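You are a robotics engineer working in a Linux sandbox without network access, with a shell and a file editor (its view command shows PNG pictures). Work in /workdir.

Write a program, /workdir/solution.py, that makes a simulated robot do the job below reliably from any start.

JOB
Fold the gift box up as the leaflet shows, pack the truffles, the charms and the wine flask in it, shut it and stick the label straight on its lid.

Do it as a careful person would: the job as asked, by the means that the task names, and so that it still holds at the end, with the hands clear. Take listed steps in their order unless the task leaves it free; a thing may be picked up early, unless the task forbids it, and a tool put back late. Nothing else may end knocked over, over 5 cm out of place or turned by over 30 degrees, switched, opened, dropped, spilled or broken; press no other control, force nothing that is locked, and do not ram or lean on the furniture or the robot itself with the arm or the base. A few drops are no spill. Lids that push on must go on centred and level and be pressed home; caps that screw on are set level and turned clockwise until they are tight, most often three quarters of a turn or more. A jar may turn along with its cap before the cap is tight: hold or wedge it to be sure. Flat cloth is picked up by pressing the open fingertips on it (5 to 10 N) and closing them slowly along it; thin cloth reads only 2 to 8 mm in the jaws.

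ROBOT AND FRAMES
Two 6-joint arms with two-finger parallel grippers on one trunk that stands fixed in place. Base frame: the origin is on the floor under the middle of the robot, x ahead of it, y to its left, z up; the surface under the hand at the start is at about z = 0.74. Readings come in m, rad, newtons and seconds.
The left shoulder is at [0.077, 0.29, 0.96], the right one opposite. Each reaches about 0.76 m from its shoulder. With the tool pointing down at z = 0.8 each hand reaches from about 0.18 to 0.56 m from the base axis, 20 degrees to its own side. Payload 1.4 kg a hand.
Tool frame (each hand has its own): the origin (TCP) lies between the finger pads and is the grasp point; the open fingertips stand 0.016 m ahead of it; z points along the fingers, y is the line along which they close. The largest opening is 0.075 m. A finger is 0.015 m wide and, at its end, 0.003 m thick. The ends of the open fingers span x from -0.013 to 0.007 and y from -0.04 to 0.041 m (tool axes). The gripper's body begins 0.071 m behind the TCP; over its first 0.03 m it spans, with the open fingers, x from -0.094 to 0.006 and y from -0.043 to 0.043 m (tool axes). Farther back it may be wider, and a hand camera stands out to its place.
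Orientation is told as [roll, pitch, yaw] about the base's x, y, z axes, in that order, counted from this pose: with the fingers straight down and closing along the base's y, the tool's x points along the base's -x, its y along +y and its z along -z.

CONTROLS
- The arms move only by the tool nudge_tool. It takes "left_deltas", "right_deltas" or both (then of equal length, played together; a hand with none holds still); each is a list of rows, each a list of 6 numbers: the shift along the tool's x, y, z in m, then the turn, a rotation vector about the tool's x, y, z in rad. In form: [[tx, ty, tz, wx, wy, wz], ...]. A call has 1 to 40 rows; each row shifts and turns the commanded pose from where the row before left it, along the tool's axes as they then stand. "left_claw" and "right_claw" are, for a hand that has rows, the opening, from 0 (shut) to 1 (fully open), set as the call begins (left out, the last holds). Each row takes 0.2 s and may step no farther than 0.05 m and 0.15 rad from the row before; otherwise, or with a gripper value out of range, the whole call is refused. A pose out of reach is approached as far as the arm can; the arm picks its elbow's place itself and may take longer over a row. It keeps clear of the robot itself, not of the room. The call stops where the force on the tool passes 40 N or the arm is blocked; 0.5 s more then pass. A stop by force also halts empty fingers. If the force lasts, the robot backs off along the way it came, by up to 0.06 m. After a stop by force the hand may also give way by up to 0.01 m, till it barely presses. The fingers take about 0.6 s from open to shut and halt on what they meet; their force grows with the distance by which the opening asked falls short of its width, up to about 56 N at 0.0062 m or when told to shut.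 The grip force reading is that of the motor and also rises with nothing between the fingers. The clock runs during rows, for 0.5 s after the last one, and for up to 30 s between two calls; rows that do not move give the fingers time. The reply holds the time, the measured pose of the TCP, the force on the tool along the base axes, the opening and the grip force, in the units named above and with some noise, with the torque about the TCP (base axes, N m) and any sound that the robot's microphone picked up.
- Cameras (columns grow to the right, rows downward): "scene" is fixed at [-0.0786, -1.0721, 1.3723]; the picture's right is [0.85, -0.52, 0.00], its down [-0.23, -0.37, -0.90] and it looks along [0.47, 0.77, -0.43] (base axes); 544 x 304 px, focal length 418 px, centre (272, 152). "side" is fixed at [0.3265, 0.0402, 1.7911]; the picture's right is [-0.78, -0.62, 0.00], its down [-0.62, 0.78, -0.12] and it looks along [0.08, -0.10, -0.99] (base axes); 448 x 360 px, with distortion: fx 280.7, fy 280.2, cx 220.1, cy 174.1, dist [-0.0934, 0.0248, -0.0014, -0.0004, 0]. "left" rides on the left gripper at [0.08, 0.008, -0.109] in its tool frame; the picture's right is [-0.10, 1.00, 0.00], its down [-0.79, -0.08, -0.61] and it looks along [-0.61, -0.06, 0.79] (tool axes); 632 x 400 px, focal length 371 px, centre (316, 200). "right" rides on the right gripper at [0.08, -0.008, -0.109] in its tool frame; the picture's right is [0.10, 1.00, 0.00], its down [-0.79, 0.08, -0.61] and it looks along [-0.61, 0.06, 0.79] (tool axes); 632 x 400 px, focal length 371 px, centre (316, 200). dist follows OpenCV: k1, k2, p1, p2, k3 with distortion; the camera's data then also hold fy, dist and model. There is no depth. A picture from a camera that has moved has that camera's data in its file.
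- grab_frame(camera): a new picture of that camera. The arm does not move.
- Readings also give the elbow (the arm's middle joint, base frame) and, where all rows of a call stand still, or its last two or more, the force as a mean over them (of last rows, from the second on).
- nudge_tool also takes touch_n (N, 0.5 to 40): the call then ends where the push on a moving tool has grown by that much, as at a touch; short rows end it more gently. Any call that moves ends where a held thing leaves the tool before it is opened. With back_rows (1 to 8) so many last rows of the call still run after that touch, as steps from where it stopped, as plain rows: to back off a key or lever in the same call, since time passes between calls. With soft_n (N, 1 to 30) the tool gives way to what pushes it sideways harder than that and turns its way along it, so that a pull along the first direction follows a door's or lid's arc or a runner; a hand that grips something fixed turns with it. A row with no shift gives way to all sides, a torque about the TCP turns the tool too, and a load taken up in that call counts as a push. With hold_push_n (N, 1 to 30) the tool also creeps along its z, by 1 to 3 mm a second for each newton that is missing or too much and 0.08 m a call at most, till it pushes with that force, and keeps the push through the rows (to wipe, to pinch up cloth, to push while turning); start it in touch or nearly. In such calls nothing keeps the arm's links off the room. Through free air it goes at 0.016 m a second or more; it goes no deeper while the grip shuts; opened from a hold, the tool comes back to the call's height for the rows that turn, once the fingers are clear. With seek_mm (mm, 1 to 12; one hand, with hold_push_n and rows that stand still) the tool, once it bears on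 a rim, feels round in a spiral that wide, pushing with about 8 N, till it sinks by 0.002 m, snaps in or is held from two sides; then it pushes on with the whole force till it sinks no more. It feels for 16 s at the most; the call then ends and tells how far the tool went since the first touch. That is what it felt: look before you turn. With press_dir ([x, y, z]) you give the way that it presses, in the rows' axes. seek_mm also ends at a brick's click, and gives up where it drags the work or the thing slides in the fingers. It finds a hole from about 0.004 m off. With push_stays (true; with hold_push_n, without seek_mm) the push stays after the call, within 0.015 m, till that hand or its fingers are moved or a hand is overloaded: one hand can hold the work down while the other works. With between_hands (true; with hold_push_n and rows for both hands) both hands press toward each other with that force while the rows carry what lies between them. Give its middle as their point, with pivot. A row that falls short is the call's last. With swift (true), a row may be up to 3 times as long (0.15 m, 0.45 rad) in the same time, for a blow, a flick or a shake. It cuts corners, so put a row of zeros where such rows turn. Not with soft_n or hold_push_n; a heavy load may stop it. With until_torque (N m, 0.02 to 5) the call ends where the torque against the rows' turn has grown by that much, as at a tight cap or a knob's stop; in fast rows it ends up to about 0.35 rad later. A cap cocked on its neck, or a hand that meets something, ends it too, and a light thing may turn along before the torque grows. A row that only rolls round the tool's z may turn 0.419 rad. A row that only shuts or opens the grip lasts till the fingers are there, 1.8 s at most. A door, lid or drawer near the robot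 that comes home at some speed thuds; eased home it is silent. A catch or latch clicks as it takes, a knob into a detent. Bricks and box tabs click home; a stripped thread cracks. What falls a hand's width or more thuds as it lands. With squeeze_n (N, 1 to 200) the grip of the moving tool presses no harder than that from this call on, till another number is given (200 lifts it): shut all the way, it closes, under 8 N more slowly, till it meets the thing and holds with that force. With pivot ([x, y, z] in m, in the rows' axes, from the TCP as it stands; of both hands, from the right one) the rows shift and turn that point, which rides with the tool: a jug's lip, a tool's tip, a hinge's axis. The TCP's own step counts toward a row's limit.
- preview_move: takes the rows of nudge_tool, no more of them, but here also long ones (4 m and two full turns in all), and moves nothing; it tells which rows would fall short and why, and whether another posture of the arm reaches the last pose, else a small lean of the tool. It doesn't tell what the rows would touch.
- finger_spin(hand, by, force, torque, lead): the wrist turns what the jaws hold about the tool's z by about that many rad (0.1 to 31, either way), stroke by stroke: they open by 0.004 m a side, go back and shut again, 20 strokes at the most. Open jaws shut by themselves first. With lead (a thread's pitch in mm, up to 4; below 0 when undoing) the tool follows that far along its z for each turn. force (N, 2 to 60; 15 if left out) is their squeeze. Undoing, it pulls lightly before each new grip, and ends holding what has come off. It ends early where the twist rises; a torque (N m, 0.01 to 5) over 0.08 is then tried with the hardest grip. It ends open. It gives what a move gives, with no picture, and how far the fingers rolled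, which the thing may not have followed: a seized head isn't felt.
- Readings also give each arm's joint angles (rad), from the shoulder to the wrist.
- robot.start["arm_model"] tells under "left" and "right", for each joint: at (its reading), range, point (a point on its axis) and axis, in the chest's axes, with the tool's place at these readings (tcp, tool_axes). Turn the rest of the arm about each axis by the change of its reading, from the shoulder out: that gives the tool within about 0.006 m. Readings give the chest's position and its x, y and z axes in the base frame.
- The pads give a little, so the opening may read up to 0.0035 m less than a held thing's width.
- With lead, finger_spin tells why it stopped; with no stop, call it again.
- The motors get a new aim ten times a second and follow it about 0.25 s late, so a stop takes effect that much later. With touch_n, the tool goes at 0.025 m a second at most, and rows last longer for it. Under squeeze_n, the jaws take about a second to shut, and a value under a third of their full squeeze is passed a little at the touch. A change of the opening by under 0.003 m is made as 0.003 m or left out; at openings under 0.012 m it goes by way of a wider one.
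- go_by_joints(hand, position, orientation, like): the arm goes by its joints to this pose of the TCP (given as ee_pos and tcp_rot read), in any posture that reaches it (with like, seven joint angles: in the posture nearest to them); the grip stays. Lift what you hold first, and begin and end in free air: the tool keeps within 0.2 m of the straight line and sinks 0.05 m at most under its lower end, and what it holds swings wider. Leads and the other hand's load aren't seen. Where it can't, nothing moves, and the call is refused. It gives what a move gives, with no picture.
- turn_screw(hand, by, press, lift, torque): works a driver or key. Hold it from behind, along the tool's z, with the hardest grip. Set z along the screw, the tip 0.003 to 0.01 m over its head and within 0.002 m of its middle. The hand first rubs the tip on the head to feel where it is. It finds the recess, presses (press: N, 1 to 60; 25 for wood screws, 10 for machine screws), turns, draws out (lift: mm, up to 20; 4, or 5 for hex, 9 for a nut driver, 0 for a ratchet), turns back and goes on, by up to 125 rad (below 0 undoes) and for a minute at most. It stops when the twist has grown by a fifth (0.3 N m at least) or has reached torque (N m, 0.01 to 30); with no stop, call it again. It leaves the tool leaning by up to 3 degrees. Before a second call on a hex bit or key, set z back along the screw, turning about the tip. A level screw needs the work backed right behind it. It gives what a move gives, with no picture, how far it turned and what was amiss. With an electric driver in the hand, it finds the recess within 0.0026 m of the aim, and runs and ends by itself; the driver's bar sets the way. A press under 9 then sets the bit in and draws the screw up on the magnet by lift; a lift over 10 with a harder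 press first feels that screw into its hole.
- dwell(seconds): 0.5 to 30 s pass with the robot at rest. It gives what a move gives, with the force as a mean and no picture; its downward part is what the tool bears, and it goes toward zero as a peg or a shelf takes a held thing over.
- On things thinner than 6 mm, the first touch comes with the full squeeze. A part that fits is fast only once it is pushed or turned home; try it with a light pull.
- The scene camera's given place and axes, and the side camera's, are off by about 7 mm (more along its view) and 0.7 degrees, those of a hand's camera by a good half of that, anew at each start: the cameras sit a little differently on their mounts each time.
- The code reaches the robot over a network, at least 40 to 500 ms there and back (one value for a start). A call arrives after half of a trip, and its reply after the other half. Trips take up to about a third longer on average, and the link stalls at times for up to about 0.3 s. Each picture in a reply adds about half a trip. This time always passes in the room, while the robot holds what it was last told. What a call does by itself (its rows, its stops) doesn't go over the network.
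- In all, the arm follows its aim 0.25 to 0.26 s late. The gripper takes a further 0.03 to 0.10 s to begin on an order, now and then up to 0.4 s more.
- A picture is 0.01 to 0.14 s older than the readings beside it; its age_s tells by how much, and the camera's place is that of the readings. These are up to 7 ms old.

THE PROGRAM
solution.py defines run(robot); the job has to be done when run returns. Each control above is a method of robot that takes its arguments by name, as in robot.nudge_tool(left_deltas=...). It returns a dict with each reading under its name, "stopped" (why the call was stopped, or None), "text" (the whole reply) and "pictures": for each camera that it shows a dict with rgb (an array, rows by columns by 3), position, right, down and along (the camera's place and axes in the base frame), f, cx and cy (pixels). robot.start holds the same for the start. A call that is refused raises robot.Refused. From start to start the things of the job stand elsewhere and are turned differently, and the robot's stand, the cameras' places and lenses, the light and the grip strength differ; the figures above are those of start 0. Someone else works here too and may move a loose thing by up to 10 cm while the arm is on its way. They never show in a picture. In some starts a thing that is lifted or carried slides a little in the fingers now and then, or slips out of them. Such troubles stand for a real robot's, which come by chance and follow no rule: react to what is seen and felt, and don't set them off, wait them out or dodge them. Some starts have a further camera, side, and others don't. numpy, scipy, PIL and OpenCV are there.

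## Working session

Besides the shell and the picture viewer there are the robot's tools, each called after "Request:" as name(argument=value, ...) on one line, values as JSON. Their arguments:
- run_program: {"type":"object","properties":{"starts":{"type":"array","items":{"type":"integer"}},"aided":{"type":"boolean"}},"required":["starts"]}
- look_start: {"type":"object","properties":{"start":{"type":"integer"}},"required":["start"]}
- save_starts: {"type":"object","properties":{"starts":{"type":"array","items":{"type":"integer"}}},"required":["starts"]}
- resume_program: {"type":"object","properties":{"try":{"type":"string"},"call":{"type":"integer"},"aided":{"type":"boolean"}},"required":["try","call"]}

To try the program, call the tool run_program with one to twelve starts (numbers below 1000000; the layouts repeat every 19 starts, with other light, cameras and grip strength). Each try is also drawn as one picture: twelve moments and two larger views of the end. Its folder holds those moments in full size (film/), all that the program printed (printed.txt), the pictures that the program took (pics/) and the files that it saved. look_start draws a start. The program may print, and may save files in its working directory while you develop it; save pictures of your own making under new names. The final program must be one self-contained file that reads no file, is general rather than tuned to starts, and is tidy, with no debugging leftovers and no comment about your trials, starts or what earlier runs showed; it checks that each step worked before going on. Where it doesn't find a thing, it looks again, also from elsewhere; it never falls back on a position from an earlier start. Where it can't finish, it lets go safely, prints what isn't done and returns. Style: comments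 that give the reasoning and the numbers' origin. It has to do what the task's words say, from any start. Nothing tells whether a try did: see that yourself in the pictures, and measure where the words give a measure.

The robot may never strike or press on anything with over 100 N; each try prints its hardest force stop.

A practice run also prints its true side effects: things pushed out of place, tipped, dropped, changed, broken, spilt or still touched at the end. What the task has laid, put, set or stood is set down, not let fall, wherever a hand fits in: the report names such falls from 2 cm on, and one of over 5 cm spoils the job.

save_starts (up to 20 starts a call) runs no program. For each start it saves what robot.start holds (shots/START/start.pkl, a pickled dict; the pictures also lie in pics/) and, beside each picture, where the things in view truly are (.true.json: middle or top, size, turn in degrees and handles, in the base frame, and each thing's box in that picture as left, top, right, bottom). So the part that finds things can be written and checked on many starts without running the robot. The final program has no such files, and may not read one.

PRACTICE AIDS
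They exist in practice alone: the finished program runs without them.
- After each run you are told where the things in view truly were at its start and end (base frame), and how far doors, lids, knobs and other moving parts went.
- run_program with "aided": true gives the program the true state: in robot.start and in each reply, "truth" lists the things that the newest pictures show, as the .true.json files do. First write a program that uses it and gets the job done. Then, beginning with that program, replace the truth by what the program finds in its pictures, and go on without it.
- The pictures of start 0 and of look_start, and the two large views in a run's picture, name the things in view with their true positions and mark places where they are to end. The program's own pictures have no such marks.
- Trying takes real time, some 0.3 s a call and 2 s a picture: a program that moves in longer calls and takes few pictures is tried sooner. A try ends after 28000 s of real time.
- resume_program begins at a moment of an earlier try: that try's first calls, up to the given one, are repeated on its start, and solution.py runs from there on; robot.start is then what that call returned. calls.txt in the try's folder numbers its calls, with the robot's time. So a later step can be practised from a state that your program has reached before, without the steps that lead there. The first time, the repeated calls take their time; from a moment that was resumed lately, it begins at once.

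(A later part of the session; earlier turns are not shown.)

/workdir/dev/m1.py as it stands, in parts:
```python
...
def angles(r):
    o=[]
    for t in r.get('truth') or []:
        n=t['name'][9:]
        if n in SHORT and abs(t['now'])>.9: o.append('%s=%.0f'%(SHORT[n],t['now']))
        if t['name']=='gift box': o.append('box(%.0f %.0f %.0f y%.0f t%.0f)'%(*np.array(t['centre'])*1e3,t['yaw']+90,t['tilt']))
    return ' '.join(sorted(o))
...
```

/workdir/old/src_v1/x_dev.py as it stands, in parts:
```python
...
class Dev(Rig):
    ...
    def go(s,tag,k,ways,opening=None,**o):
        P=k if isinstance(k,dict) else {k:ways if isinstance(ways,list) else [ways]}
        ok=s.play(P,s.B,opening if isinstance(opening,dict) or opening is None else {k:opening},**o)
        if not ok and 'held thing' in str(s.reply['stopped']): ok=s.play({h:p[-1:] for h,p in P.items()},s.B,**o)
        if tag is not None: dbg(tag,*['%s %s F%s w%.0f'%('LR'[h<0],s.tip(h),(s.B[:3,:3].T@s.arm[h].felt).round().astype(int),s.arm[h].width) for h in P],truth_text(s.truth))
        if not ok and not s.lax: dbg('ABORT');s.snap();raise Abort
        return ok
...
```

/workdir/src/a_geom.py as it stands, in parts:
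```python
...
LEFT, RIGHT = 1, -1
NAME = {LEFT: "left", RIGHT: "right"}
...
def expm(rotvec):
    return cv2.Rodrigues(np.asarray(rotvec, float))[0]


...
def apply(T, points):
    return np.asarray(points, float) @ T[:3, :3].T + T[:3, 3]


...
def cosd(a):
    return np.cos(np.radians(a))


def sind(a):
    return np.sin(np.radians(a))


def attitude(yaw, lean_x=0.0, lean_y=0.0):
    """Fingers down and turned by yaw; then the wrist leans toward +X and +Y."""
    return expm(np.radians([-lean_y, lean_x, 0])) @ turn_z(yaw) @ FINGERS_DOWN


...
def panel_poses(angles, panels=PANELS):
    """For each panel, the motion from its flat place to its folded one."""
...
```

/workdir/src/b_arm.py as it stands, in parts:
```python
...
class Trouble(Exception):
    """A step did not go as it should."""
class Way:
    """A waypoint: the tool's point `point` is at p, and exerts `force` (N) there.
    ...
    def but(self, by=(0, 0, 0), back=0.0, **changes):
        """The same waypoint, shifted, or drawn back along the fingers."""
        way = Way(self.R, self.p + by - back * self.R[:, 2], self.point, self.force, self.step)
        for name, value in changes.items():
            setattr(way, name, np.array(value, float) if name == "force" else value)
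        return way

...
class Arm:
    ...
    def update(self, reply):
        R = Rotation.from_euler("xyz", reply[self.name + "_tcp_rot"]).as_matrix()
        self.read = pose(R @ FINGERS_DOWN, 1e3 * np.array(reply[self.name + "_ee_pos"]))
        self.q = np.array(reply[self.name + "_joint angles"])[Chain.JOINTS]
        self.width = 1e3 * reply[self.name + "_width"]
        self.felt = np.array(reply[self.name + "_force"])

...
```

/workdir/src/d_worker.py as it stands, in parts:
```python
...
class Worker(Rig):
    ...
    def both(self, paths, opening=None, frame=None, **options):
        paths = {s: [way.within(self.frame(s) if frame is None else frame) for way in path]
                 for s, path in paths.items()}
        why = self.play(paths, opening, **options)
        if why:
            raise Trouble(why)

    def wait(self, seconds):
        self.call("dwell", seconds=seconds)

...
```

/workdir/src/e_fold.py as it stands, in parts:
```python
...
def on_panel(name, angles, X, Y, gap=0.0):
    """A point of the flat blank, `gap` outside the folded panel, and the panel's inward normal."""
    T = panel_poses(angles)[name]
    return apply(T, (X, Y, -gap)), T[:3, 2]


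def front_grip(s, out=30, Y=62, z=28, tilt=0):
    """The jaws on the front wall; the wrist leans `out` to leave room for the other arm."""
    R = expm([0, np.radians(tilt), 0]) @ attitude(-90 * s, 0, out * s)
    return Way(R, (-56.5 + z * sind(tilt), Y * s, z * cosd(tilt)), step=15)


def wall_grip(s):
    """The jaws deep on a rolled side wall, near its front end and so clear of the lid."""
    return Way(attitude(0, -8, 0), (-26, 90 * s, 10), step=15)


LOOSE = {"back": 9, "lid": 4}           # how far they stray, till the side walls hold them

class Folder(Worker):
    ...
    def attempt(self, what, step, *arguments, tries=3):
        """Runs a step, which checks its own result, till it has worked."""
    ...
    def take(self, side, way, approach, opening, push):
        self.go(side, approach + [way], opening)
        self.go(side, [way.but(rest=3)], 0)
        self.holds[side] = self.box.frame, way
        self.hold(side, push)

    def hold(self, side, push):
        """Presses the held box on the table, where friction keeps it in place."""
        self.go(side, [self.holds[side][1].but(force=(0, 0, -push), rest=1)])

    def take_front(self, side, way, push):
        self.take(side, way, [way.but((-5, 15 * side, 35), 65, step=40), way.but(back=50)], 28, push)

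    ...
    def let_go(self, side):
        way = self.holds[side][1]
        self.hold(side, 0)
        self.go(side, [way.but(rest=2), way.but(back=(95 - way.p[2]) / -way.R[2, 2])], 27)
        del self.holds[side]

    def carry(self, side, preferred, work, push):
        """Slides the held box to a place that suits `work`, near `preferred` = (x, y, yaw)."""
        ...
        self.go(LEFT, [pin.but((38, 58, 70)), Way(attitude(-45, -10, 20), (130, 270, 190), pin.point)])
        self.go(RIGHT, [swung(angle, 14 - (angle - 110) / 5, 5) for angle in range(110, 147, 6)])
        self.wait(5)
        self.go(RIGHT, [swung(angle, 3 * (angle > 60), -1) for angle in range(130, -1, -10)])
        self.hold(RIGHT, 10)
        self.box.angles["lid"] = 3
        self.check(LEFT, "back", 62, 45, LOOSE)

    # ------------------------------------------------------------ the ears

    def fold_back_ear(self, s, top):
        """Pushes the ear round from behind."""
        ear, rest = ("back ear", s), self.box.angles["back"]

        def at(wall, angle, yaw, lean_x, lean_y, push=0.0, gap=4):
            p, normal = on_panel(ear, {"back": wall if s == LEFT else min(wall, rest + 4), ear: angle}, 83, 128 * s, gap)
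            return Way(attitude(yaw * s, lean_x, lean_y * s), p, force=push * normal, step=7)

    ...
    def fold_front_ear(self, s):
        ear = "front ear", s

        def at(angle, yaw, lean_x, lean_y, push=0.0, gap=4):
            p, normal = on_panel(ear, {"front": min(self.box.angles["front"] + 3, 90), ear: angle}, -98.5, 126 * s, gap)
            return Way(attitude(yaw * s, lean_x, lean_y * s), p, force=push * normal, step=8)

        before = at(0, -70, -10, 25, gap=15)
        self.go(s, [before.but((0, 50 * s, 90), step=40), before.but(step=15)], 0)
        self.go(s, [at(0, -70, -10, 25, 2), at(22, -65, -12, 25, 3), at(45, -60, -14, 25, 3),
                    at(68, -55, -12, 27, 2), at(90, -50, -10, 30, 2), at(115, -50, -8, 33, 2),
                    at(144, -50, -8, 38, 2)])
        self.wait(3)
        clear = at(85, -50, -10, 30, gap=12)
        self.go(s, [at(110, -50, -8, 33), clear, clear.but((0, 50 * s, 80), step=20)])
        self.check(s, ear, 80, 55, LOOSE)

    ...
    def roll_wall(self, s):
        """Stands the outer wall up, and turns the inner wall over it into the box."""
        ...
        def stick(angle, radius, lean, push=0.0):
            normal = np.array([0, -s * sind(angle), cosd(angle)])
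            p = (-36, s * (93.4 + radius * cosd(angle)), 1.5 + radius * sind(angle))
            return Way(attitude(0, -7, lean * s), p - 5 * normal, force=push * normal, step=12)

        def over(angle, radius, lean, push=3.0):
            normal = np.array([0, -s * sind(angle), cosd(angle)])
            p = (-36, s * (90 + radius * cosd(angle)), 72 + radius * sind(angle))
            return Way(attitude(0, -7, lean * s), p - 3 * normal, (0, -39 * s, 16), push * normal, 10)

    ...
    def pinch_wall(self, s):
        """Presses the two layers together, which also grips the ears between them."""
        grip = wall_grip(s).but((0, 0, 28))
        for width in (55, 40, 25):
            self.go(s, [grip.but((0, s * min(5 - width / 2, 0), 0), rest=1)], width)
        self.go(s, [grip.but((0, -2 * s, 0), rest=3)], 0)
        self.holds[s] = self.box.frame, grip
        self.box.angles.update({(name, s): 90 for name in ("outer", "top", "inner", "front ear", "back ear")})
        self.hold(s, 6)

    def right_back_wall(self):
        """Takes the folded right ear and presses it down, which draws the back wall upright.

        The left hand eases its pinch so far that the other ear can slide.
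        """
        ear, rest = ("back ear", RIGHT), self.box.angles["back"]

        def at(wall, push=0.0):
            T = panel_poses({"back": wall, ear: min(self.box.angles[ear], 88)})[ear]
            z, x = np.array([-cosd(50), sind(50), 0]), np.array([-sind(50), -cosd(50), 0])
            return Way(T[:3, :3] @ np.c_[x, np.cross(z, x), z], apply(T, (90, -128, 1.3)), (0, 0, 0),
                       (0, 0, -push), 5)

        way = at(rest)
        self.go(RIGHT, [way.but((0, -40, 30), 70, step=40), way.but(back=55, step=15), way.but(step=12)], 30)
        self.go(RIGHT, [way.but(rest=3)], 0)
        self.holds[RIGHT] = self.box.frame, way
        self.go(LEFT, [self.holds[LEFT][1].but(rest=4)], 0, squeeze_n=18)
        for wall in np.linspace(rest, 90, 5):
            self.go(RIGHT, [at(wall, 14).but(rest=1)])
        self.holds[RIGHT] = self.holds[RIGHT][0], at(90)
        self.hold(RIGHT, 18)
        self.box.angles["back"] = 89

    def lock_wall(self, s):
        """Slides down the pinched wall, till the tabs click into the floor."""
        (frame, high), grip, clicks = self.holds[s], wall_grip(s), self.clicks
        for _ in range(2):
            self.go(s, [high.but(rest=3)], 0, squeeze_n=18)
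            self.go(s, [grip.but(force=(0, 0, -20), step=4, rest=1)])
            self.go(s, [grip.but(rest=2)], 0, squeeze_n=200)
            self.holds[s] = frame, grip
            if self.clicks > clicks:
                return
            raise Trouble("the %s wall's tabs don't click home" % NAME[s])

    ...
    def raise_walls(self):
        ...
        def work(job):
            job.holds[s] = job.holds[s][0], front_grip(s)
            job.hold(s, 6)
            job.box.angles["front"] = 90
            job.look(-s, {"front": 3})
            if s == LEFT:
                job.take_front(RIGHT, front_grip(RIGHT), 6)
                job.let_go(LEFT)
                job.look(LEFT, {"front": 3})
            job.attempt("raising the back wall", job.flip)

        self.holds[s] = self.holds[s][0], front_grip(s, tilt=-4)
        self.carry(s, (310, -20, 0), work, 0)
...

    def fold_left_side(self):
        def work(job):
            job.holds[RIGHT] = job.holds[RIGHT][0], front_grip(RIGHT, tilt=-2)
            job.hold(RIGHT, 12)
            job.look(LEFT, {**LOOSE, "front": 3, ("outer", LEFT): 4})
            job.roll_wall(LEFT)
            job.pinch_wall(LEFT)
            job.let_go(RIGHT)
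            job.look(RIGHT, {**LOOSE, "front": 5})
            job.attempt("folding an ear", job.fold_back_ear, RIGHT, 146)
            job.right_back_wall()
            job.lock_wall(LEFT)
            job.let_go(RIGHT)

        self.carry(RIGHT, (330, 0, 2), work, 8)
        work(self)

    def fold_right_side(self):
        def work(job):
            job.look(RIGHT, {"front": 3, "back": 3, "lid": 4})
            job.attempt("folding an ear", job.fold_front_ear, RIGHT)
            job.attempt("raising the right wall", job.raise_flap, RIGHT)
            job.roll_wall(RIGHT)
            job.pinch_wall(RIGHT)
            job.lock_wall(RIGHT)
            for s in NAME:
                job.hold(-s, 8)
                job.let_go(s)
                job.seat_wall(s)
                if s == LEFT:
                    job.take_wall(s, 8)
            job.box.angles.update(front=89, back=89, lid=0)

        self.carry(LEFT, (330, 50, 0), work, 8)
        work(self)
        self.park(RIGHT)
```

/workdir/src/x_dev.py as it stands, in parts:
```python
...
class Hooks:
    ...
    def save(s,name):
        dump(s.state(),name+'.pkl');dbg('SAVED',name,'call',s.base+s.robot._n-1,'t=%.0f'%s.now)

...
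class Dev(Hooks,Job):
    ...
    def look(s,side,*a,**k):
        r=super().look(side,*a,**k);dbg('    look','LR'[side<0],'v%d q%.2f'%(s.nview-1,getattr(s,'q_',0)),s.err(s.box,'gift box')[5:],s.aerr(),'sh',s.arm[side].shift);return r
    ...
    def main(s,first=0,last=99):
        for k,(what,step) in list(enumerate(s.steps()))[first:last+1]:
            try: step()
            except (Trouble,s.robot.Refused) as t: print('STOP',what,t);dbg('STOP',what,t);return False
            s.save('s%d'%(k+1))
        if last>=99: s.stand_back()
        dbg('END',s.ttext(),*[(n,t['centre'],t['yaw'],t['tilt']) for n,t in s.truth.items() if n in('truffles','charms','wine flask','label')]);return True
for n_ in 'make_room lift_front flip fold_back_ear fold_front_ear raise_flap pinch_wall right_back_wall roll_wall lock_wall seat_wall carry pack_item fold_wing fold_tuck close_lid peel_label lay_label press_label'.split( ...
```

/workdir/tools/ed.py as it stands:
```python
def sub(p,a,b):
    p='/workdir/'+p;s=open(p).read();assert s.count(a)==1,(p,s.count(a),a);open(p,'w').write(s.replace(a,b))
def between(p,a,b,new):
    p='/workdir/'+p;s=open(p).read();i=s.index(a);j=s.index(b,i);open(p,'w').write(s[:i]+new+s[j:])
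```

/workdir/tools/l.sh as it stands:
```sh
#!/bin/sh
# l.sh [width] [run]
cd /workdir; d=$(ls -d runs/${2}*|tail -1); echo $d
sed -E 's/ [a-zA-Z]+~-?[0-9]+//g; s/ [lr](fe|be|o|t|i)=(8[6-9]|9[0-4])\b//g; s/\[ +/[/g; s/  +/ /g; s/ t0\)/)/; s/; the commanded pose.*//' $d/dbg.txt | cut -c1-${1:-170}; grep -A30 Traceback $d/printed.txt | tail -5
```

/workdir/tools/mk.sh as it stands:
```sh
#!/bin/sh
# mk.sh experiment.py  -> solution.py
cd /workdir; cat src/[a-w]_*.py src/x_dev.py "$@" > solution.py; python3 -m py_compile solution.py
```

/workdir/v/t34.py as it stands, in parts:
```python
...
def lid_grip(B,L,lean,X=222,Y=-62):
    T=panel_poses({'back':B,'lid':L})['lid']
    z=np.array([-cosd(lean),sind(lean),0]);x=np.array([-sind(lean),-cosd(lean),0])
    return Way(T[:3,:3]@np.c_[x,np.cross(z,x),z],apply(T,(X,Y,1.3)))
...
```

```bash
cd /workdir; cat > /tmp/e1.py <<'E'
from ed import *
f='src/e_fold.py'
sub(f,'''LOOSE = {''','''def lid_grip(back):
    """The right jaws on the lid's far corner, from the side; they can't lean back with it."""
    T = panel_poses({"back": back, "lid": 2})["lid"]
    return Way(expm([0, np.radians(min(88 - back, 8)), 0]) @ attitude(90, 0, -52), apply(T, (222, -62, 1.3)), step=15)


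LOOSE = {''')
sub(f,'''        self.go(side, [way.but(rest=2), way.but(back=(95 - way.p[2]) / -way.R[2, 2])], 27)
''','''        back = (95 - way.p[2]) / -way.R[2, 2] if way.p[2] < 95 else 90
        self.go(side, [way.but(rest=2), way.but(back=back)], 27)
''')
sub(f,'''    # ------------------------------------------------------------ the ears
''','''    def set_front(self):
        """Bends the front wall right over, after which it stays upright by itself.

        The right hand twists it as far as it can. There the left fingertip takes over, and its
        push is steep enough to keep the box in place.
        """

        def on(angle, push=0.0, gap=2):
            p, normal = on_panel("front", {"front": angle}, -116.5, 55, gap)
            return Way(attitude(-90, -15, 15), p, force=push * (normal - (0, 0, 0.6)), step=6)

        twisted = front_grip(RIGHT, 35, tilt=44)
        self.go(RIGHT, [front_grip(RIGHT, 30 + tilt / 9, tilt=tilt).but(force=(0, 0, -6)) for tilt in (15, 30, 44)])
        self.go(LEFT, [on(134, 0, 50).but((0, 60, 40), step=40), on(134, 0, 40).but(step=25),
                       on(134, 0, 10).but(step=12), on(135, 3)], 0)
        self.both({RIGHT: [twisted.but(rest=2), twisted.but(rest=1)], LEFT: [on(136, 3), on(141, 4)]}, {RIGHT: 22})
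        self.go(RIGHT, [twisted.but(back=58), twisted.but((0, -70, 30), 58)])
        del self.holds[RIGHT]
        self.go(LEFT, [on(146, 5), on(152, 5).but(rest=2)])
        self.wait(4)
        self.go(LEFT, [on(140, 2), on(128, 1), on(110, 0, 4).but(step=20), on(95, 0, 15).but(step=20),
                       on(95, 0, 25).but((0, 50, 70), step=25)])
        # The side flaps have bent the ears back a little, and the right hand the back wall.
        ears = [("front ear", s) for s in NAME]
        self.box.angles.update(dict.fromkeys(ears, -10), front=86, back=58)
        self.look(RIGHT, {**LOOSE, "front": 6, **dict.fromkeys(ears, 6)})
        rest = self.box.angles["front"]
        self.take_front(RIGHT, front_grip(RIGHT, tilt=rest - 90), 4)
        self.holds[RIGHT] = self.box.frame, front_grip(RIGHT)
        self.hold(RIGHT, 8)
        if rest < 82:
            raise Trouble("it springs back too far")

    def take_lid(self):
        """The right hand changes over to the lid, and so holds the back wall upright.

        If that leant back, its ear's corner would keep the side wall from closing.
        """
        self.take_front(LEFT, front_grip(LEFT, tilt=-2), 8)
        self.let_go(RIGHT)
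        self.look(RIGHT, LOOSE)
        leaning = lid_grip(self.box.angles["back"] + self.box.angles["lid"] / 2)
        self.take(RIGHT, lid_grip(86), [leaning.but((-60, 0, 0), 95, step=40), leaning.but(back=90, step=30), leaning], 70, 9)
        self.let_go(LEFT)
        self.box.angles.update(back=86, lid=2, front=88)
        self.look(LEFT, {"back": 4, "lid": 4, "front": 3, ("outer", LEFT): 4})
        frame, way = self.holds[RIGHT]
        self.holds[RIGHT] = frame, way.but((2.5 * np.clip(self.box.angles["back"] - 86, -5, 5), 0, 0))
        self.hold(RIGHT, 10)

    # ------------------------------------------------------------ the ears
''')
between(f,'    def right_back_wall(self):','    def lock_wall(self, s):','')
sub(f,'''        before = at(0, -70, -10, 25, gap=15)
''','''        before = at(min(self.box.angles.get(ear, 0), 0), -70, -10, 25, gap=15)
''')
sub(f,'''            job.attempt("raising the back wall", job.flip)
''','''            job.attempt("raising the back wall", job.flip)
            job.attempt("setting the front wall", job.set_front)
''')
between(f,'    def fold_left_side(self):','    def fold_right_side(self):','''    def fold_left_side(self):
        def work(job):
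            job.look(LEFT, LOOSE)
            job.take_lid()
            job.roll_wall(LEFT)
            job.pinch_wall(LEFT)
            job.lock_wall(LEFT)
            job.let_go(RIGHT)
            job.box.angles.update(back=84, front=87, lid=0)

        self.carry(RIGHT, (330, 0, 0), work, 8)
        work(self)

''')
sub(f,'''            job.look(RIGHT, {"front": 3, "back": 3, "lid": 4})
''','''            job.look(RIGHT, {"front": 3, "back": 3, "lid": 4})
            job.attempt("folding an ear", job.fold_back_ear, RIGHT, 146)
''')
sub('src/x_dev.py','right_back_wall roll_wall','set_front take_lid roll_wall')
E
PYTHONPATH=tools python3 /tmp/e1.py; cat tools/ed.py; cat dev/j1.py; cat > dev/j3.py <<'E'

def run(robot):
    g=self=robot.g=Dev(robot,'087_start7/s2',77);g.watch=('take_lid','roll_wall','pinch_wall','lock_wall')
    g.attempt("setting the front wall", g.set_front);g.save('s2')
    g.main(2,4)
E
tools/mk.sh dev/j1.py; time python3 tools/fake.py 7 2>&1 | tail -30 | cut -c1-160
```

```text
def sub(p,a,b):
    p='/workdir/'+p;s=open(p).read();assert s.count(a)==1,(p,s.count(a),a);open(p,'w').write(s.replace(a,b))
def between(p,a,b,new):
    p='/workdir/'+p;s=open(p).read();i=s.index(a);j=s.index(b,i);open(p,'w').write(s[:i]+new+s[j:])

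def run(robot):
    g=robot.g=Dev(robot);g.watch=('clamp_walls','set_walls','roll_wall','lock_wall');g.main()
7 t=660 308,-13,-1 331,-13,-1 330,0,0 331,73,1 358,-1,27 342,8,10 ([0.0, 0.0], 52, 0, 1) 
     reachR-14@withdraw:819
real	0m35.342s
user	0m35.413s
sys	0m0.103s
```

```bash
cd /workdir; grep -n "TROUBLE\|STOP" /tmp/fake/*/dbg.txt /tmp/fake/dbg.txt 2>/dev/null | head -5 | cut -c1-200; tools/mk.sh dev/j3.py
```

```text
(no output)
```

Request:
resume_program(try="087_start7", call=77, aided=true)

```text
start 7: the program ran to its end; ended at 273 s after 46 calls; force stops 1, the hardest at 40 N; side effects: gift box front is still touched; gift box left front ear is still touched; picture: runs/093_start7/film.png
truly, at the start (base frame, m): gift box middle [0.383, 0.024, 0.741], turned -70.0 degrees; truffles middle [0.388, 0.352, 0.753], turned 74.0 degrees; gift box inside top [0.387, 0.026, 0.743], turned -70.0 degrees; charms middle [0.47, 0.328, 0.753], turned 74.0 degrees; wine flask middle [0.307, 0.376, 0.755], turned 164.0 degrees; label middle [0.395, -0.358, 0.815], turned -105.0 degrees; gift box left inner wall middle [0.313, 0.218, 0.741], turned to 0.0 degrees (shut 90.0, open 0.0); gift box left wall top middle [0.326, 0.182, 0.741], turned to 0.0 degrees (shut 90.0, open 0.0); gift box left outer wall middle [0.339, 0.146, 0.741], turned to -0.0 degrees (shut 90.0, open 0.0); gift box front wall middle [0.297, -0.007, 0.741], turned to 0.0 degrees (shut 90.0, open 0.0); gift box right front ear middle [0.338, -0.115, 0.741], turned to -0.0 degrees (shut 90.0, open 0.0); gift box left back ear middle [0.429, 0.164, 0.741], turned to 0.0 degrees (shut 90.0, open 0.0); gift box left front ear middle [0.259, 0.101, 0.741], turned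 to -0.0 degrees (shut 90.0, open 0.0); gift tray middle [0.388, 0.352, 0.746], turned 74.0 degrees; gift box right outer wall middle [0.428, -0.097, 0.741], turned to -0.0 degrees (shut 90.0, open 0.0); gift box left lid wing middle [0.517, 0.189, 0.741], turned to 0.0 degrees (shut 90.0, open 0.0)
truly, at the end (base frame, m): gift box middle [0.333, -0.002, 0.742], turned -90.0 degrees; truffles middle [0.388, 0.352, 0.753], turned 74.0 degrees; gift box inside top [0.337, -0.002, 0.743], turned -90.0 degrees; charms middle [0.47, 0.328, 0.753], turned 74.0 degrees; wine flask middle [0.307, 0.376, 0.755], turned 164.0 degrees; label middle [0.395, -0.358, 0.815], turned -105.0 degrees; gift box left front ear middle [0.291, 0.068, 0.776], turned to 143.8 degrees (shut 90.0, open 0.0); gift box right front ear middle [0.273, -0.117, 0.776], turned to -7.5 degrees (shut 90.0, open 0.0); gift box front wall middle [0.276, -0.002, 0.777], turned to 90.2 degrees (shut 90.0, open 0.0); gift box left outer wall middle [0.333, 0.119, 0.764], turned to 38.7 degrees (shut 90.0, open 0.0); gift box left wall top middle [0.333, 0.149, 0.788], turned to 1.3 degrees (shut 90.0, open 0.0); gift box right outer wall middle [0.333, -0.131, 0.742], turned to 0.5 degrees (shut 90.0, open 0.0); gift box left back ear middle [0.381, 0.094, 0.783], turned to 75.6 degrees (shut 90.0, open 0.0); gift box left inner wall middle [0.333, 0.178, 0.813], turned to 1.3 degrees (shut 90.0, open 0.0); gift box right wall top middle [0.333, -0.17, 0.742], turned to 0.7 degrees (shut 90.0, open 0.0); gift box right back ear middle [0.403, -0.117, 0.772], turned to 0.2 degrees (shut 90.0, open 0.0)
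truly, parts that move: gift box left inner wall turns from 90 (shut) to 0 (open) degrees: 0 at the start, 0 to 6.2 on the way, 1.3 at the end; gift box left wall top turns from 90 (shut) to 0 (open) degrees: 0 at the start, 0 to 6.8 on the way, 1.3 at the end; gift box left outer wall turns from 90 (shut) to 0 (open) degrees: -0 at the start, -0.1 to 78.3 on the way, 38.7 at the end; gift box front wall turns from 90 (shut) to 0 (open) degrees: 0 at the start, 0 to 145.7 on the way, 90.2 at the end; gift box right front ear turns from 90 (shut) to 0 (open) degrees: -0 at the start, -20.8 to 0.8 on the way, -7.5 at the end; gift box left back ear turns from 90 (shut) to 0 (open) degrees: 0 at the start, 0 to 133.2 on the way, 75.6 at the end; gift box left front ear turns from 90 (shut) to 0 (open) degrees: -0 at the start, -20.8 to 144.7 on the way, 143.8 at the end; gift box right outer wall turns from 90 (shut) to 0 (open) degrees: -0 at the start, -0 to 2.3 on the way, 0.5 at the end
STOP folding the left side wall stopped in row 11 (left hand): the force on the tool passed its limit at 40 N (the readings are from after the stop); the commanded pose is now the measured one
```

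```bash
cd /workdir; tools/l.sh 170
```

```text
runs/093_start7
 look R v30 q0.97 e(-4.2 -0.1 y0.3) B+13 L-12 sh [-0.5 1.0 -0.4]
187 c77 set_front | B=55 F=89 lfe=-8 rfe=-8 box(330 -24 y-6)
SAVED s2 call 91 t=187
192 c91 carry R | B=56 F=90 lfe=-8 rfe=-8 box(336 -15 y-1)
 look L v32 q0.98 e(-1.7 -1.5 y-0.2) F-4 L-14 sh [-3.0 2.9 2.8]
 look L v34 q0.95 e(-1.7 -2.7 y-1.0) F-4 L-13 sh [-3.5 5.7 3.8]
220 c95 fold_back_ear L | box(336 -14 y0)
 look L v36 q1.00 e(-2.2 -1.8 y0.1) F-4 lbe+6 L-12 sh [-2.7 4.8 0.0]
237 c102 fold_front_ear L | box(338 -15 y-2)
 look L v38 q0.99 e(-2.7 1.4 y0.1) lo-40 F-4 lbe-3 lfe-9 L-11 sh [-1.0 4.3 -1.7]
263 c109 raise_flap L | box(335 -17 y-1)
SAVED s3 call 118 t=263
267 c118 carry R | B=65 F=90 lfe=85 rfe=-8 box(332 -2 y0)
 look L v40 q0.93 e(-2.1 0.9 y-0.2) F-4 lbe-3 lfe-9 L-11 sh [-0.4 4.8 0.2]
 !! stopped in row 11 (left hand): the force on the tool passed its limit at 40 N (the readings are from after the stop)
 c123 L [-50 68 46]>[-50 68 46] F[1 0 -1] w28 | F=90 b=67 lbe=76 lfe=144 lo=39 rfe=-8 box(333 -2 y0)
273 c122 take_lid TROUBLE stopped in row 11 (left hand): the force on the tool passed its limit at 40 N (the readings are from after the stop)
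STOP folding the left side wall stopped in row 11 (left hand): the force on the tool passed its limit at 40 N (the readings are from after the stop)
```

```bash
cd /workdir; cat > /tmp/e1.py <<'E'
from ed import *
f='src/e_fold.py'
sub(f,'self.take_front(LEFT, front_grip(LEFT, tilt=-2), 8)','self.take_front(LEFT, front_grip(LEFT, 28, 54, 46, -2), 8)     # high, over the folded ear')
sub(f,'''        self.hold(RIGHT, 8)
        if rest < 82:''','''        self.hold(RIGHT, 8)
        self.box.angles["front"] = 90
        if rest < 82:''')
E
PYTHONPATH=tools python3 /tmp/e1.py; cat > dev/j3.py <<'E'

def run(robot):
    g=self=robot.g=Dev(robot,'093_start7/s3',118);g.watch=('take_lid','roll_wall','pinch_wall','lock_wall');g.box.angles['front']=90
    g.main(3,4)
E
tools/mk.sh dev/j3.py
```

```text
(no output)
```

Request:
resume_program(try="093_start7", call=118, aided=true)

```text
start 7: the program ran to its end; ended at 462 s after 89 calls; force stops 0; side effects: gift box left side is still touched; gift box left inner is still touched; gift box flap is still touched; picture: runs/094_start7/film.png
truly, at the start (base frame, m): gift box middle [0.383, 0.024, 0.741], turned -70.0 degrees; truffles middle [0.388, 0.352, 0.753], turned 74.0 degrees; gift box inside top [0.387, 0.026, 0.743], turned -70.0 degrees; charms middle [0.47, 0.328, 0.753], turned 74.0 degrees; wine flask middle [0.307, 0.376, 0.755], turned 164.0 degrees; label middle [0.395, -0.358, 0.815], turned -105.0 degrees; gift box left inner wall middle [0.313, 0.218, 0.741], turned to 0.0 degrees (shut 90.0, open 0.0); gift box left wall top middle [0.326, 0.182, 0.741], turned to 0.0 degrees (shut 90.0, open 0.0); gift box left outer wall middle [0.339, 0.146, 0.741], turned to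 -0.0 degrees (shut 90.0, open 0.0); gift box front wall middle [0.297, -0.007, 0.741], turned to 0.0 degrees (shut 90.0, open 0.0); gift box right front ear middle [0.338, -0.115, 0.741], turned to -0.0 degrees (shut 90.0, open 0.0); gift box left back ear middle [0.429, 0.164, 0.741], turned to 0.0 degrees (shut 90.0, open 0.0); gift box left front ear middle [0.259, 0.101, 0.741], turned to -0.0 degrees (shut 90.0, open 0.0); gift tray middle [0.388, 0.352, 0.746], turned 74.0 degrees; gift box right outer wall middle [0.428, -0.097, 0.741], turned to -0.0 degrees (shut 90.0, open 0.0); gift box left lid wing middle [0.517, 0.189, 0.741], turned to 0.0 degrees (shut 90.0, open 0.0)
truly, at the end (base frame, m): gift box middle [0.345, 0.075, 0.744], turned -88.0 degrees; truffles middle [0.388, 0.352, 0.753], turned 74.0 degrees; gift box inside top [0.349, 0.075, 0.745], turned -88.0 degrees; charms middle [0.47, 0.328, 0.753], turned 74.0 degrees; wine flask middle [0.307, 0.376, 0.755], turned 164.0 degrees; label middle [0.395, -0.358, 0.815], turned -105.0 degrees; gift box left front ear middle [0.31, 0.165, 0.776], turned to 89.5 degrees (shut 90.0, open 0.0); gift box left outer wall middle [0.342, 0.169, 0.777], turned to 90.0 degrees (shut 90.0, open 0.0); gift box left inner wall middle [0.342, 0.163, 0.778], turned to 96.9 degrees (shut 90.0, open 0.0); gift box left wall top middle [0.342, 0.167, 0.813], turned to 83.5 degrees (shut 90.0, open 0.0); gift box left back ear middle [0.375, 0.167, 0.777], turned to 89.5 degrees (shut 90.0, open 0.0); gift box front wall middle [0.288, 0.074, 0.779], turned to 88.8 degrees (shut 90.0, open 0.0); gift box back wall middle [0.403, 0.078, 0.779], turned to 87.5 degrees (shut 90.0, open 0.0); gift box left lid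 wing middle [0.411, 0.189, 0.866], turned to 0.7 degrees (shut 90.0, open 0.0); gift box lid middle [0.414, 0.08, 0.869], turned to -7.8 degrees (shut 90.0, open 0.0); gift box right inner wall middle [0.348, -0.01, 0.782], turned to 93.2 degrees (shut 90.0, open 0.0)
truly, parts that move: gift box left inner wall turns from 90 (shut) to 0 (open) degrees: 0 at the start, 0 to 111.7 on the way, 96.9 at the end; gift box left wall top turns from 90 (shut) to 0 (open) degrees: 0 at the start, 0 to 89.8 on the way, 83.5 at the end; gift box left outer wall turns from 90 (shut) to 0 (open) degrees: -0 at the start, -0.1 to 90.3 on the way, 90 at the end; gift box front wall turns from 90 (shut) to 0 (open) degrees: 0 at the start, 0 to 145.7 on the way, 88.8 at the end; gift box right front ear turns from 90 (shut) to 0 (open) degrees: -0 at the start, -20.8 to 145.6 on the way, 89.5 at the end; gift box left back ear turns from 90 (shut) to 0 (open) degrees: 0 at the start, 0 to 133.2 on the way, 89.5 at the end; gift box left front ear turns from 90 (shut) to 0 (open) degrees: -0 at the start, -20.8 to 144.7 on the way, 89.5 at the end; gift box right outer wall turns from 90 (shut) to 0 (open) degrees: -0 at the start, -0 to 90.3 on the way, 89.6 at the end
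```

```bash
cd /workdir; tools/l.sh 170
```

```text
runs/094_start7
267 c118 carry R | B=65 F=90 lfe=85 rfe=-8 box(333 -2 y0)
 look L v40 q0.98 e(-3.1 0.9 y-0.1) lbe-3 lfe-9 L-12 sh [-0.4 4.0 -0.2]
 c123 L [-58 54 46]>[-58 55 47] F[0 0 1] w28 | F=90 b=67 lbe=76 lfe=85 lo=39 rfe=-8 box(333 -2 y0)
 c124 L [-58 54 46]>[-57 55 46] F[1 0 0] w2 | F=89 b=67 lbe=76 lfe=84 lo=39 rfe=-8 box(332 -2 y0)
 c125 L [-58 54 46]>[-58 56 45] F[0 0 6] w2 | F=89 b=67 lbe=76 lfe=84 lo=39 rfe=-8 box(332 -2 y0)
 c126 R [-56 -62 28]>[-58 -65 27] F[-4 -5 6] w2 | F=89 b=67 lbe=76 lfe=84 lo=39 rfe=-8 box(332 -2 y0)
 c127 R [-56 -101 95]>[-56 -101 94] F[0 1 0] w27 | B=65 F=88 lbe=76 lfe=83 lo=39 rfe=-8 box(332 -1 y0)
 c128 R [-30 -150 145]>[-29 -149 146] F[-2 -1 0] w75 | B=65 F=88 lbe=76 lfe=83 lo=39 rfe=-8 box(332 -1 y0)
 look R v42 q0.99 e(-3.8 0.2 y0.5) lbe+6 lfe-7 L-11 sh [0.1 3.2 -0.2]
 c131 R [64 -62 166]>[65 -62 166] F[5 0 0] w70 | B=79 F=88 lbe=76 lfe=83 lo=39 box(332 -1 y0)
 c132 R [64 -62 166]>[65 -63 166] F[0 0 0] w2 | B=86 F=88 L=2 lbe=80 lfe=83 lo=36 box(332 -1 y0)
 c133 R [64 -62 166]>[64 -64 163] F[0 -1 10] w2 | B=86 F=88 L=2 lbe=80 lfe=83 lo=35 box(332 -2 y0)
 c134 L [-58 54 46]>[-58 55 46] F[0 2 1] w2 | B=86 F=88 L=2 lbe=80 lfe=83 lo=35 box(332 -2 y0)
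 c135 L [-60 80 95]>[-60 81 95] F[0 0 -1] w27 | F=86 L=2 b=86 lbe=79 lfe=83 lo=35 box(332 -2 y0)
 c136 L [-30 150 145]>[-30 151 146] F[0 0 1] w75 | L=2 b=86 lbe=79 lfe=83 lo=35 box(332 -2 y0)
 look L v44 q0.95 e(-1.0 1.4 y-0.5) lfe-7 sh [2.2 5.0 -1.4]
 c139 R [65 -62 166]>[65 -64 163] F[0 -2 10] w2 | L=2 b=86 lbe=79 lfe=83 lo=35 box(332 -1 y0)
299 c122 take_lid | L=2 b=86 lbe=79 lfe=83 lo=35 box(332 -1 y0)
 c140 L [-36 214 45]>[-37 215 45] F[1 0 0] w0 | B=86 L=3 lbe=79 lfe=83 lo=35 box(332 -1 y0)
 c141 L [-36 86 122]>[-36 87 123] F[3 -1 0] w0 | L=4 b=86 li=3 lo=74 lt=4 box(332 -1 y0)
 c142 L [-36 84 122]>[-36 87 121] F[-1 1 1] w75 | L=4 b=86 li=4 lt=5 box(332 -1 y0)
 !! the left forearm leant on something, up to 7 N
 c143 L [-36 42 48]>[-37 49 46] F[-1 1 3] w75 | F=84 L=4 b=85 li=39 box(334 -1 y-1)
313 c139 roll_wall L | F=84 L=4 b=85 li=39 box(334 -1 y-1)
 !! the left forearm leant on something, up to 5 N
 c144 L [-26 67 38]>[-30 69 40] F[-4 3 2] w55 | B=84 F=84 L=4 li=39 box(336 1 y-3)
 c145 L [-26 75 38]>[-30 77 39] F[-2 -1 1] w40 | B=84 F=84 L=4 li=50 box(336 0 y-2)
 !! the left forearm leant on something, up to 5 N
 c146 L [-26 82 38]>[-30 84 39] F[-4 -1 0] w26 | F=84 L=4 b=83 li=68 box(336 0 y-2)
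 c147 L [-26 88 38]>[-31 91 39] F[-2 1 2] w8 | F=84 L=5 b=83 li=111 lt=69 box(336 0 y-2)
 !! the left forearm leant on something, up to 5 N
 c148 L [-26 90 38]>[-31 92 39] F[-4 0 9] w8 | F=84 L=5 b=83 li=112 lt=68 box(336 0 y-2)
320 c143 pinch_wall L | F=84 L=5 b=83 li=112 lt=68 box(336 0 y-2)
 c149 L [-26 90 38]>[-31 91 40] F[-4 2 3] w9 | F=84 L=6 b=83 li=112 lt=68 box(336 0 y-2)
 !! the left forearm leant on something, up to 8 N heard: click, click
 c150 L [-26 90 10]>[-29 92 9] F[-3 0 22] w9 | B=83 F=87 L=5 li=99 lt=81 box(337 0 y-2)
 !! the left forearm leant on something, up to 9 N
 c151 L [-26 90 10]>[-28 91 11] F[0 1 0] w8 | B=83 F=87 L=5 li=99 lt=81 box(338 0 y-2)
325 c148 lock_wall L | B=83 F=87 L=5 li=99 lt=81 box(338 0 y-2)
 !! the left forearm leant on something, up to 8 N
 !! the left forearm leant on something, up to 8 N
SAVED s4 call 153 t=329
338 c153 carry L | B=86 F=87 li=100 lt=81 box(341 73 y1)
 look R v46 q0.97 e(-3.2 2.1 y-0.3) li-10 lt+9 sh [-1.7 2.2 -2.0]
 look R v48 q0.97 e(-3.2 3.6 y0.4) li-10 lt+9 rbe-59 sh [-1.4 1.2 -1.1]
366 c158 fold_back_ear R | box(342 74 y1)
 look R v50 q0.97 e(-2.8 4.5 y0.3) li-9 lt+9 F-3 rfe-4 rbe+3 sh [-2.2 -0.3 0.1]
383 c165 fold_front_ear R | box(343 75 y1)
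 look R v52 q0.96 e(-2.5 3.3 y-0.2) li-9 lt+8 F-3 rfe-5 ro-36 rbe+3 sh [-1.0 1.2 -0.5]
409 c172 raise_flap R | box(343 77 y2)
 c182 R [-36 -214 45]>[-36 -214 47] F[1 -1 0] w0 | F=90 b=86 li=99 lt=82 rfe=85 ro=39 rt=4 box(343 77 y2)
 c183 R [-36 -86 122]>[-36 -87 122] F[-3 -2 0] w0 | F=90 b=86 li=99 lt=82 ri=3 ro=74 rt=6 box(343 77 y2)
 c184 R [-36 -84 122]>[-37 -86 121] F[-2 -3 -1] w75 | F=90 b=86 li=99 lt=82 ri=4 rt=7 box(343 77 y2)
 c185 R [-36 -42 48]>[-37 -50 45] F[-1 -1 3] w75 | b=86 li=99 lt=82 ri=29 rt=99 box(343 77 y2)
424 c181 roll_wall R | b=86 li=99 lt=82 ri=29 rt=99 box(343 77 y2)
 !! right hand out of reach, approached as far as the arm can: row 2 (row 2: the arm would meet the other arm; short by 0.013 m and 0.017 rad)
 c186 R [-26 -68 38]>[-33 -76 41] F[-2 -1 3] w55 | b=86 li=99 lt=82 ri=32 rt=99 box(343 77 y2)
 c187 R [-26 -75 38]>[-31 -78 40] F[0 2 0] w40 | b=86 li=99 lt=82 ri=39 rt=99 box(343 77 y2)
 c188 R [-26 -83 38]>[-31 -86 40] F[1 4 0] w25 | b=86 li=99 lt=82 ri=57 rt=99 box(343 77 y2)
 c189 R [-26 -88 38]>[-31 -94 42] F[0 4 4] w9 | b=86 li=99 lt=82 ri=107 rt=73 box(343 76 y2)
 c190 R [-26 -90 38]>[-32 -94 41] F[2 7 12] w9 | b=86 li=99 lt=82 ri=107 rt=73 box(343 76 y2)
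430 c185 pinch_wall R | b=86 li=99 lt=82 ri=107 rt=73 box(343 76 y2)
 c191 R [-26 -90 38]>[-31 -94 42] F[-2 4 3] w9 | b=86 li=99 lt=82 ri=107 rt=73 box(343 76 y2)
 !! heard: click, click
 c192 R [-26 -90 10]>[-32 -95 6] F[-3 2 14] w9 | b=86 li=99 lt=82 ri=95 rt=85 box(343 75 y2)
 c193 R [-26 -90 10]>[-31 -96 10] F[-1 2 -4] w9 | b=87 li=99 lt=81 ri=95 box(344 73 y2)
436 c190 lock_wall R | b=87 li=99 lt=81 ri=95 box(344 73 y2)
 !! the left forearm leant on something, up to 4 N
445 c196 seat_wall L | b=88 li=99 lt=81 box(343 70 y1)
460 c204 seat_wall R | b=87 li=97 lt=84 box(345 75 y2 t1)
SAVED s5 call 207 t=462
END B=88 F=89 L=-8 li=97 lt=84 box(345 75 y2 t1) ('truffles', [0.388, 0.352, 0.753], 74.0, 0) ('charms', [0.47, 0.328, 0.753], 74.0, 0) ('wine flask', [0.307, 0.376, 0.75
```

```bash
cd /workdir; cat > /tmp/e1.py <<'E'
from ed import *
f='src/e_fold.py'
sub(f,'''    """The jaws deep on a rolled side wall, near its front end and so clear of the lid."""
    return Way(attitude(0, -8, 0), (-26, 90 * s, 10), step=15)''','''    """The jaws deep on a rolled side wall; the wrist leans away from the upright lid."""
    return Way(attitude(0, -13, out * s), (-25, 90 * s, 10), step=15)''')
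sub(f,'def wall_grip(s):','def wall_grip(s, out=0):')
sub(f,'return Way(attitude(0, -7, lean * s), p - 5 * normal','return Way(attitude(0, -10, lean * s), p - 5 * normal')
sub(f,'''            p = (-36, s * (90 + radius * cosd(angle)), 72 + radius * sind(angle))
            return Way(attitude(0, -7, lean * s),''','''            p = (-34, s * (90 + radius * cosd(angle)), 72 + radius * sind(angle))
            return Way(attitude(0, -11, lean * s),''')
sub(f,'''        for width in (55, 40, 25):
            self.go(s, [grip.but((0, s * min(5 - width / 2, 0), 0), rest=1)], width)
''','''        for width, out in ((55, 5), (40, 3), (25, 1)):      # leaning out, it clears the other arm
            self.go(s, [wall_grip(s, out).but((0, s * (5 - width / 2), 28), rest=1)], width)
''')
E
PYTHONPATH=tools python3 /tmp/e1.py; cat > dev/j3.py <<'E'

def run(robot):
    g=self=robot.g=Dev(robot,'093_start7/s3',118);g.watch=('seat_wall','pack_item');g.box.angles['front']=90
    g.main(3,5)
E
tools/mk.sh dev/j3.py
```

```text
(no output)
```

Request:
resume_program(try="093_start7", call=118, aided=true)

```text
start 7: the program ran to its end; ended at 653 s after 186 calls; force stops 0; side effects: none; picture: runs/095_start7/film.png
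truly, at the start (base frame, m): gift box middle [0.383, 0.024, 0.741], turned -70.0 degrees; truffles middle [0.388, 0.352, 0.753], turned 74.0 degrees; gift box inside top [0.387, 0.026, 0.743], turned -70.0 degrees; charms middle [0.47, 0.328, 0.753], turned 74.0 degrees; wine flask middle [0.307, 0.376, 0.755], turned 164.0 degrees; label middle [0.395, -0.358, 0.815], turned -105.0 degrees; gift box left inner wall middle [0.313, 0.218, 0.741], turned to 0.0 degrees (shut 90.0, open 0.0); gift box left wall top middle [0.326, 0.182, 0.741], turned to 0.0 degrees (shut 90.0, open 0.0); gift box left outer wall middle [0.339, 0.146, 0.741], turned to -0.0 degrees (shut 90.0, open 0.0); gift box front wall middle [0.297, -0.007, 0.741], turned to 0.0 degrees (shut 90.0, open 0.0); gift box right front ear middle [0.338, -0.115, 0.741], turned to -0.0 degrees (shut 90.0, open 0.0); gift box left back ear middle [0.429, 0.164, 0.741], turned to 0.0 degrees (shut 90.0, open 0.0); gift box left front ear middle [0.259, 0.101, 0.741], turned to -0.0 degrees (shut 90.0, open 0.0); gift tray middle [0.388, 0.352, 0.746], turned 74.0 degrees; gift box right outer wall middle [0.428, -0.097, 0.741], turned to -0.0 degrees (shut 90.0, open 0.0); gift box left lid wing middle [0.517, 0.189, 0.741], turned to 0.0 degrees (shut 90.0, open 0.0)
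truly, at the end (base frame, m): gift box middle [0.36, 0.006, 0.741], turned -63.0 degrees; truffles middle [0.352, 0.025, 0.751], turned 117.0 degrees; gift box inside top [0.364, 0.008, 0.743], turned -63.0 degrees; charms middle [0.359, 0.01, 0.768], turned -63.0 degrees; wine flask middle [0.307, 0.376, 0.755], turned 164.0 degrees; label middle [0.395, -0.358, 0.815], turned -105.0 degrees; label feeder middle [0.437, -0.369, 0.777], turned -105.0 degrees; gift tray middle [0.388, 0.352, 0.746], turned 74.0 degrees; gift box right front ear middle [0.372, -0.088, 0.776], turned to 89.5 degrees (shut 90.0, open 0.0); gift box right wall top middle [0.401, -0.074, 0.812], turned to 91.9 degrees (shut 90.0, open 0.0); gift box right outer wall middle [0.402, -0.077, 0.777], turned to 89.6 degrees (shut 90.0, open 0.0); gift box right inner wall middle [0.399, -0.071, 0.777], turned to 87.5 degrees (shut 90.0, open 0.0); gift box right lid wing middle [0.463, -0.063, 0.867], turned to -0.2 degrees (shut 90.0, open 0.0); gift box right back ear middle [0.429, -0.06, 0.776], turned to 89.5 degrees (shut 90.0, open 0.0); gift box front wall middle [0.309, -0.019, 0.777], turned to 89.2 degrees (shut 90.0, open 0.0); gift box left lid wing middle [0.365, 0.13, 0.867], turned to 0.7 degrees (shut 90.0, open 0.0)
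truly, parts that move: gift box left inner wall turns from 90 (shut) to 0 (open) degrees: 0 at the start, 0 to 110.7 on the way, 94.4 at the end; gift box left wall top turns from 90 (shut) to 0 (open) degrees: 0 at the start, 0 to 91.9 on the way, 85 at the end; gift box left outer wall turns from 90 (shut) to 0 (open) degrees: -0 at the start, -0 to 90.3 on the way, 89.6 at the end; gift box front wall turns from 90 (shut) to 0 (open) degrees: 0 at the start, 0 to 91.1 on the way, 89.2 at the end; gift box right front ear turns from 90 (shut) to 0 (open) degrees: -0 at the start, -7.5 to 145.2 on the way, 89.5 at the end; gift box left back ear turns from 90 (shut) to 0 (open) degrees: 0 at the start, 0 to 89.9 on the way, 89.5 at the end; gift box left front ear turns from 90 (shut) to 0 (open) degrees: -0 at the start, -0 to 89.9 on the way, 89.5 at the end; gift box right outer wall turns from 90 (shut) to 0 (open) degrees: -0 at the start, -0 to 90.3 on the way, 89.6 at the end
STOP packing the goods packing the wine flask: it isn't found
```

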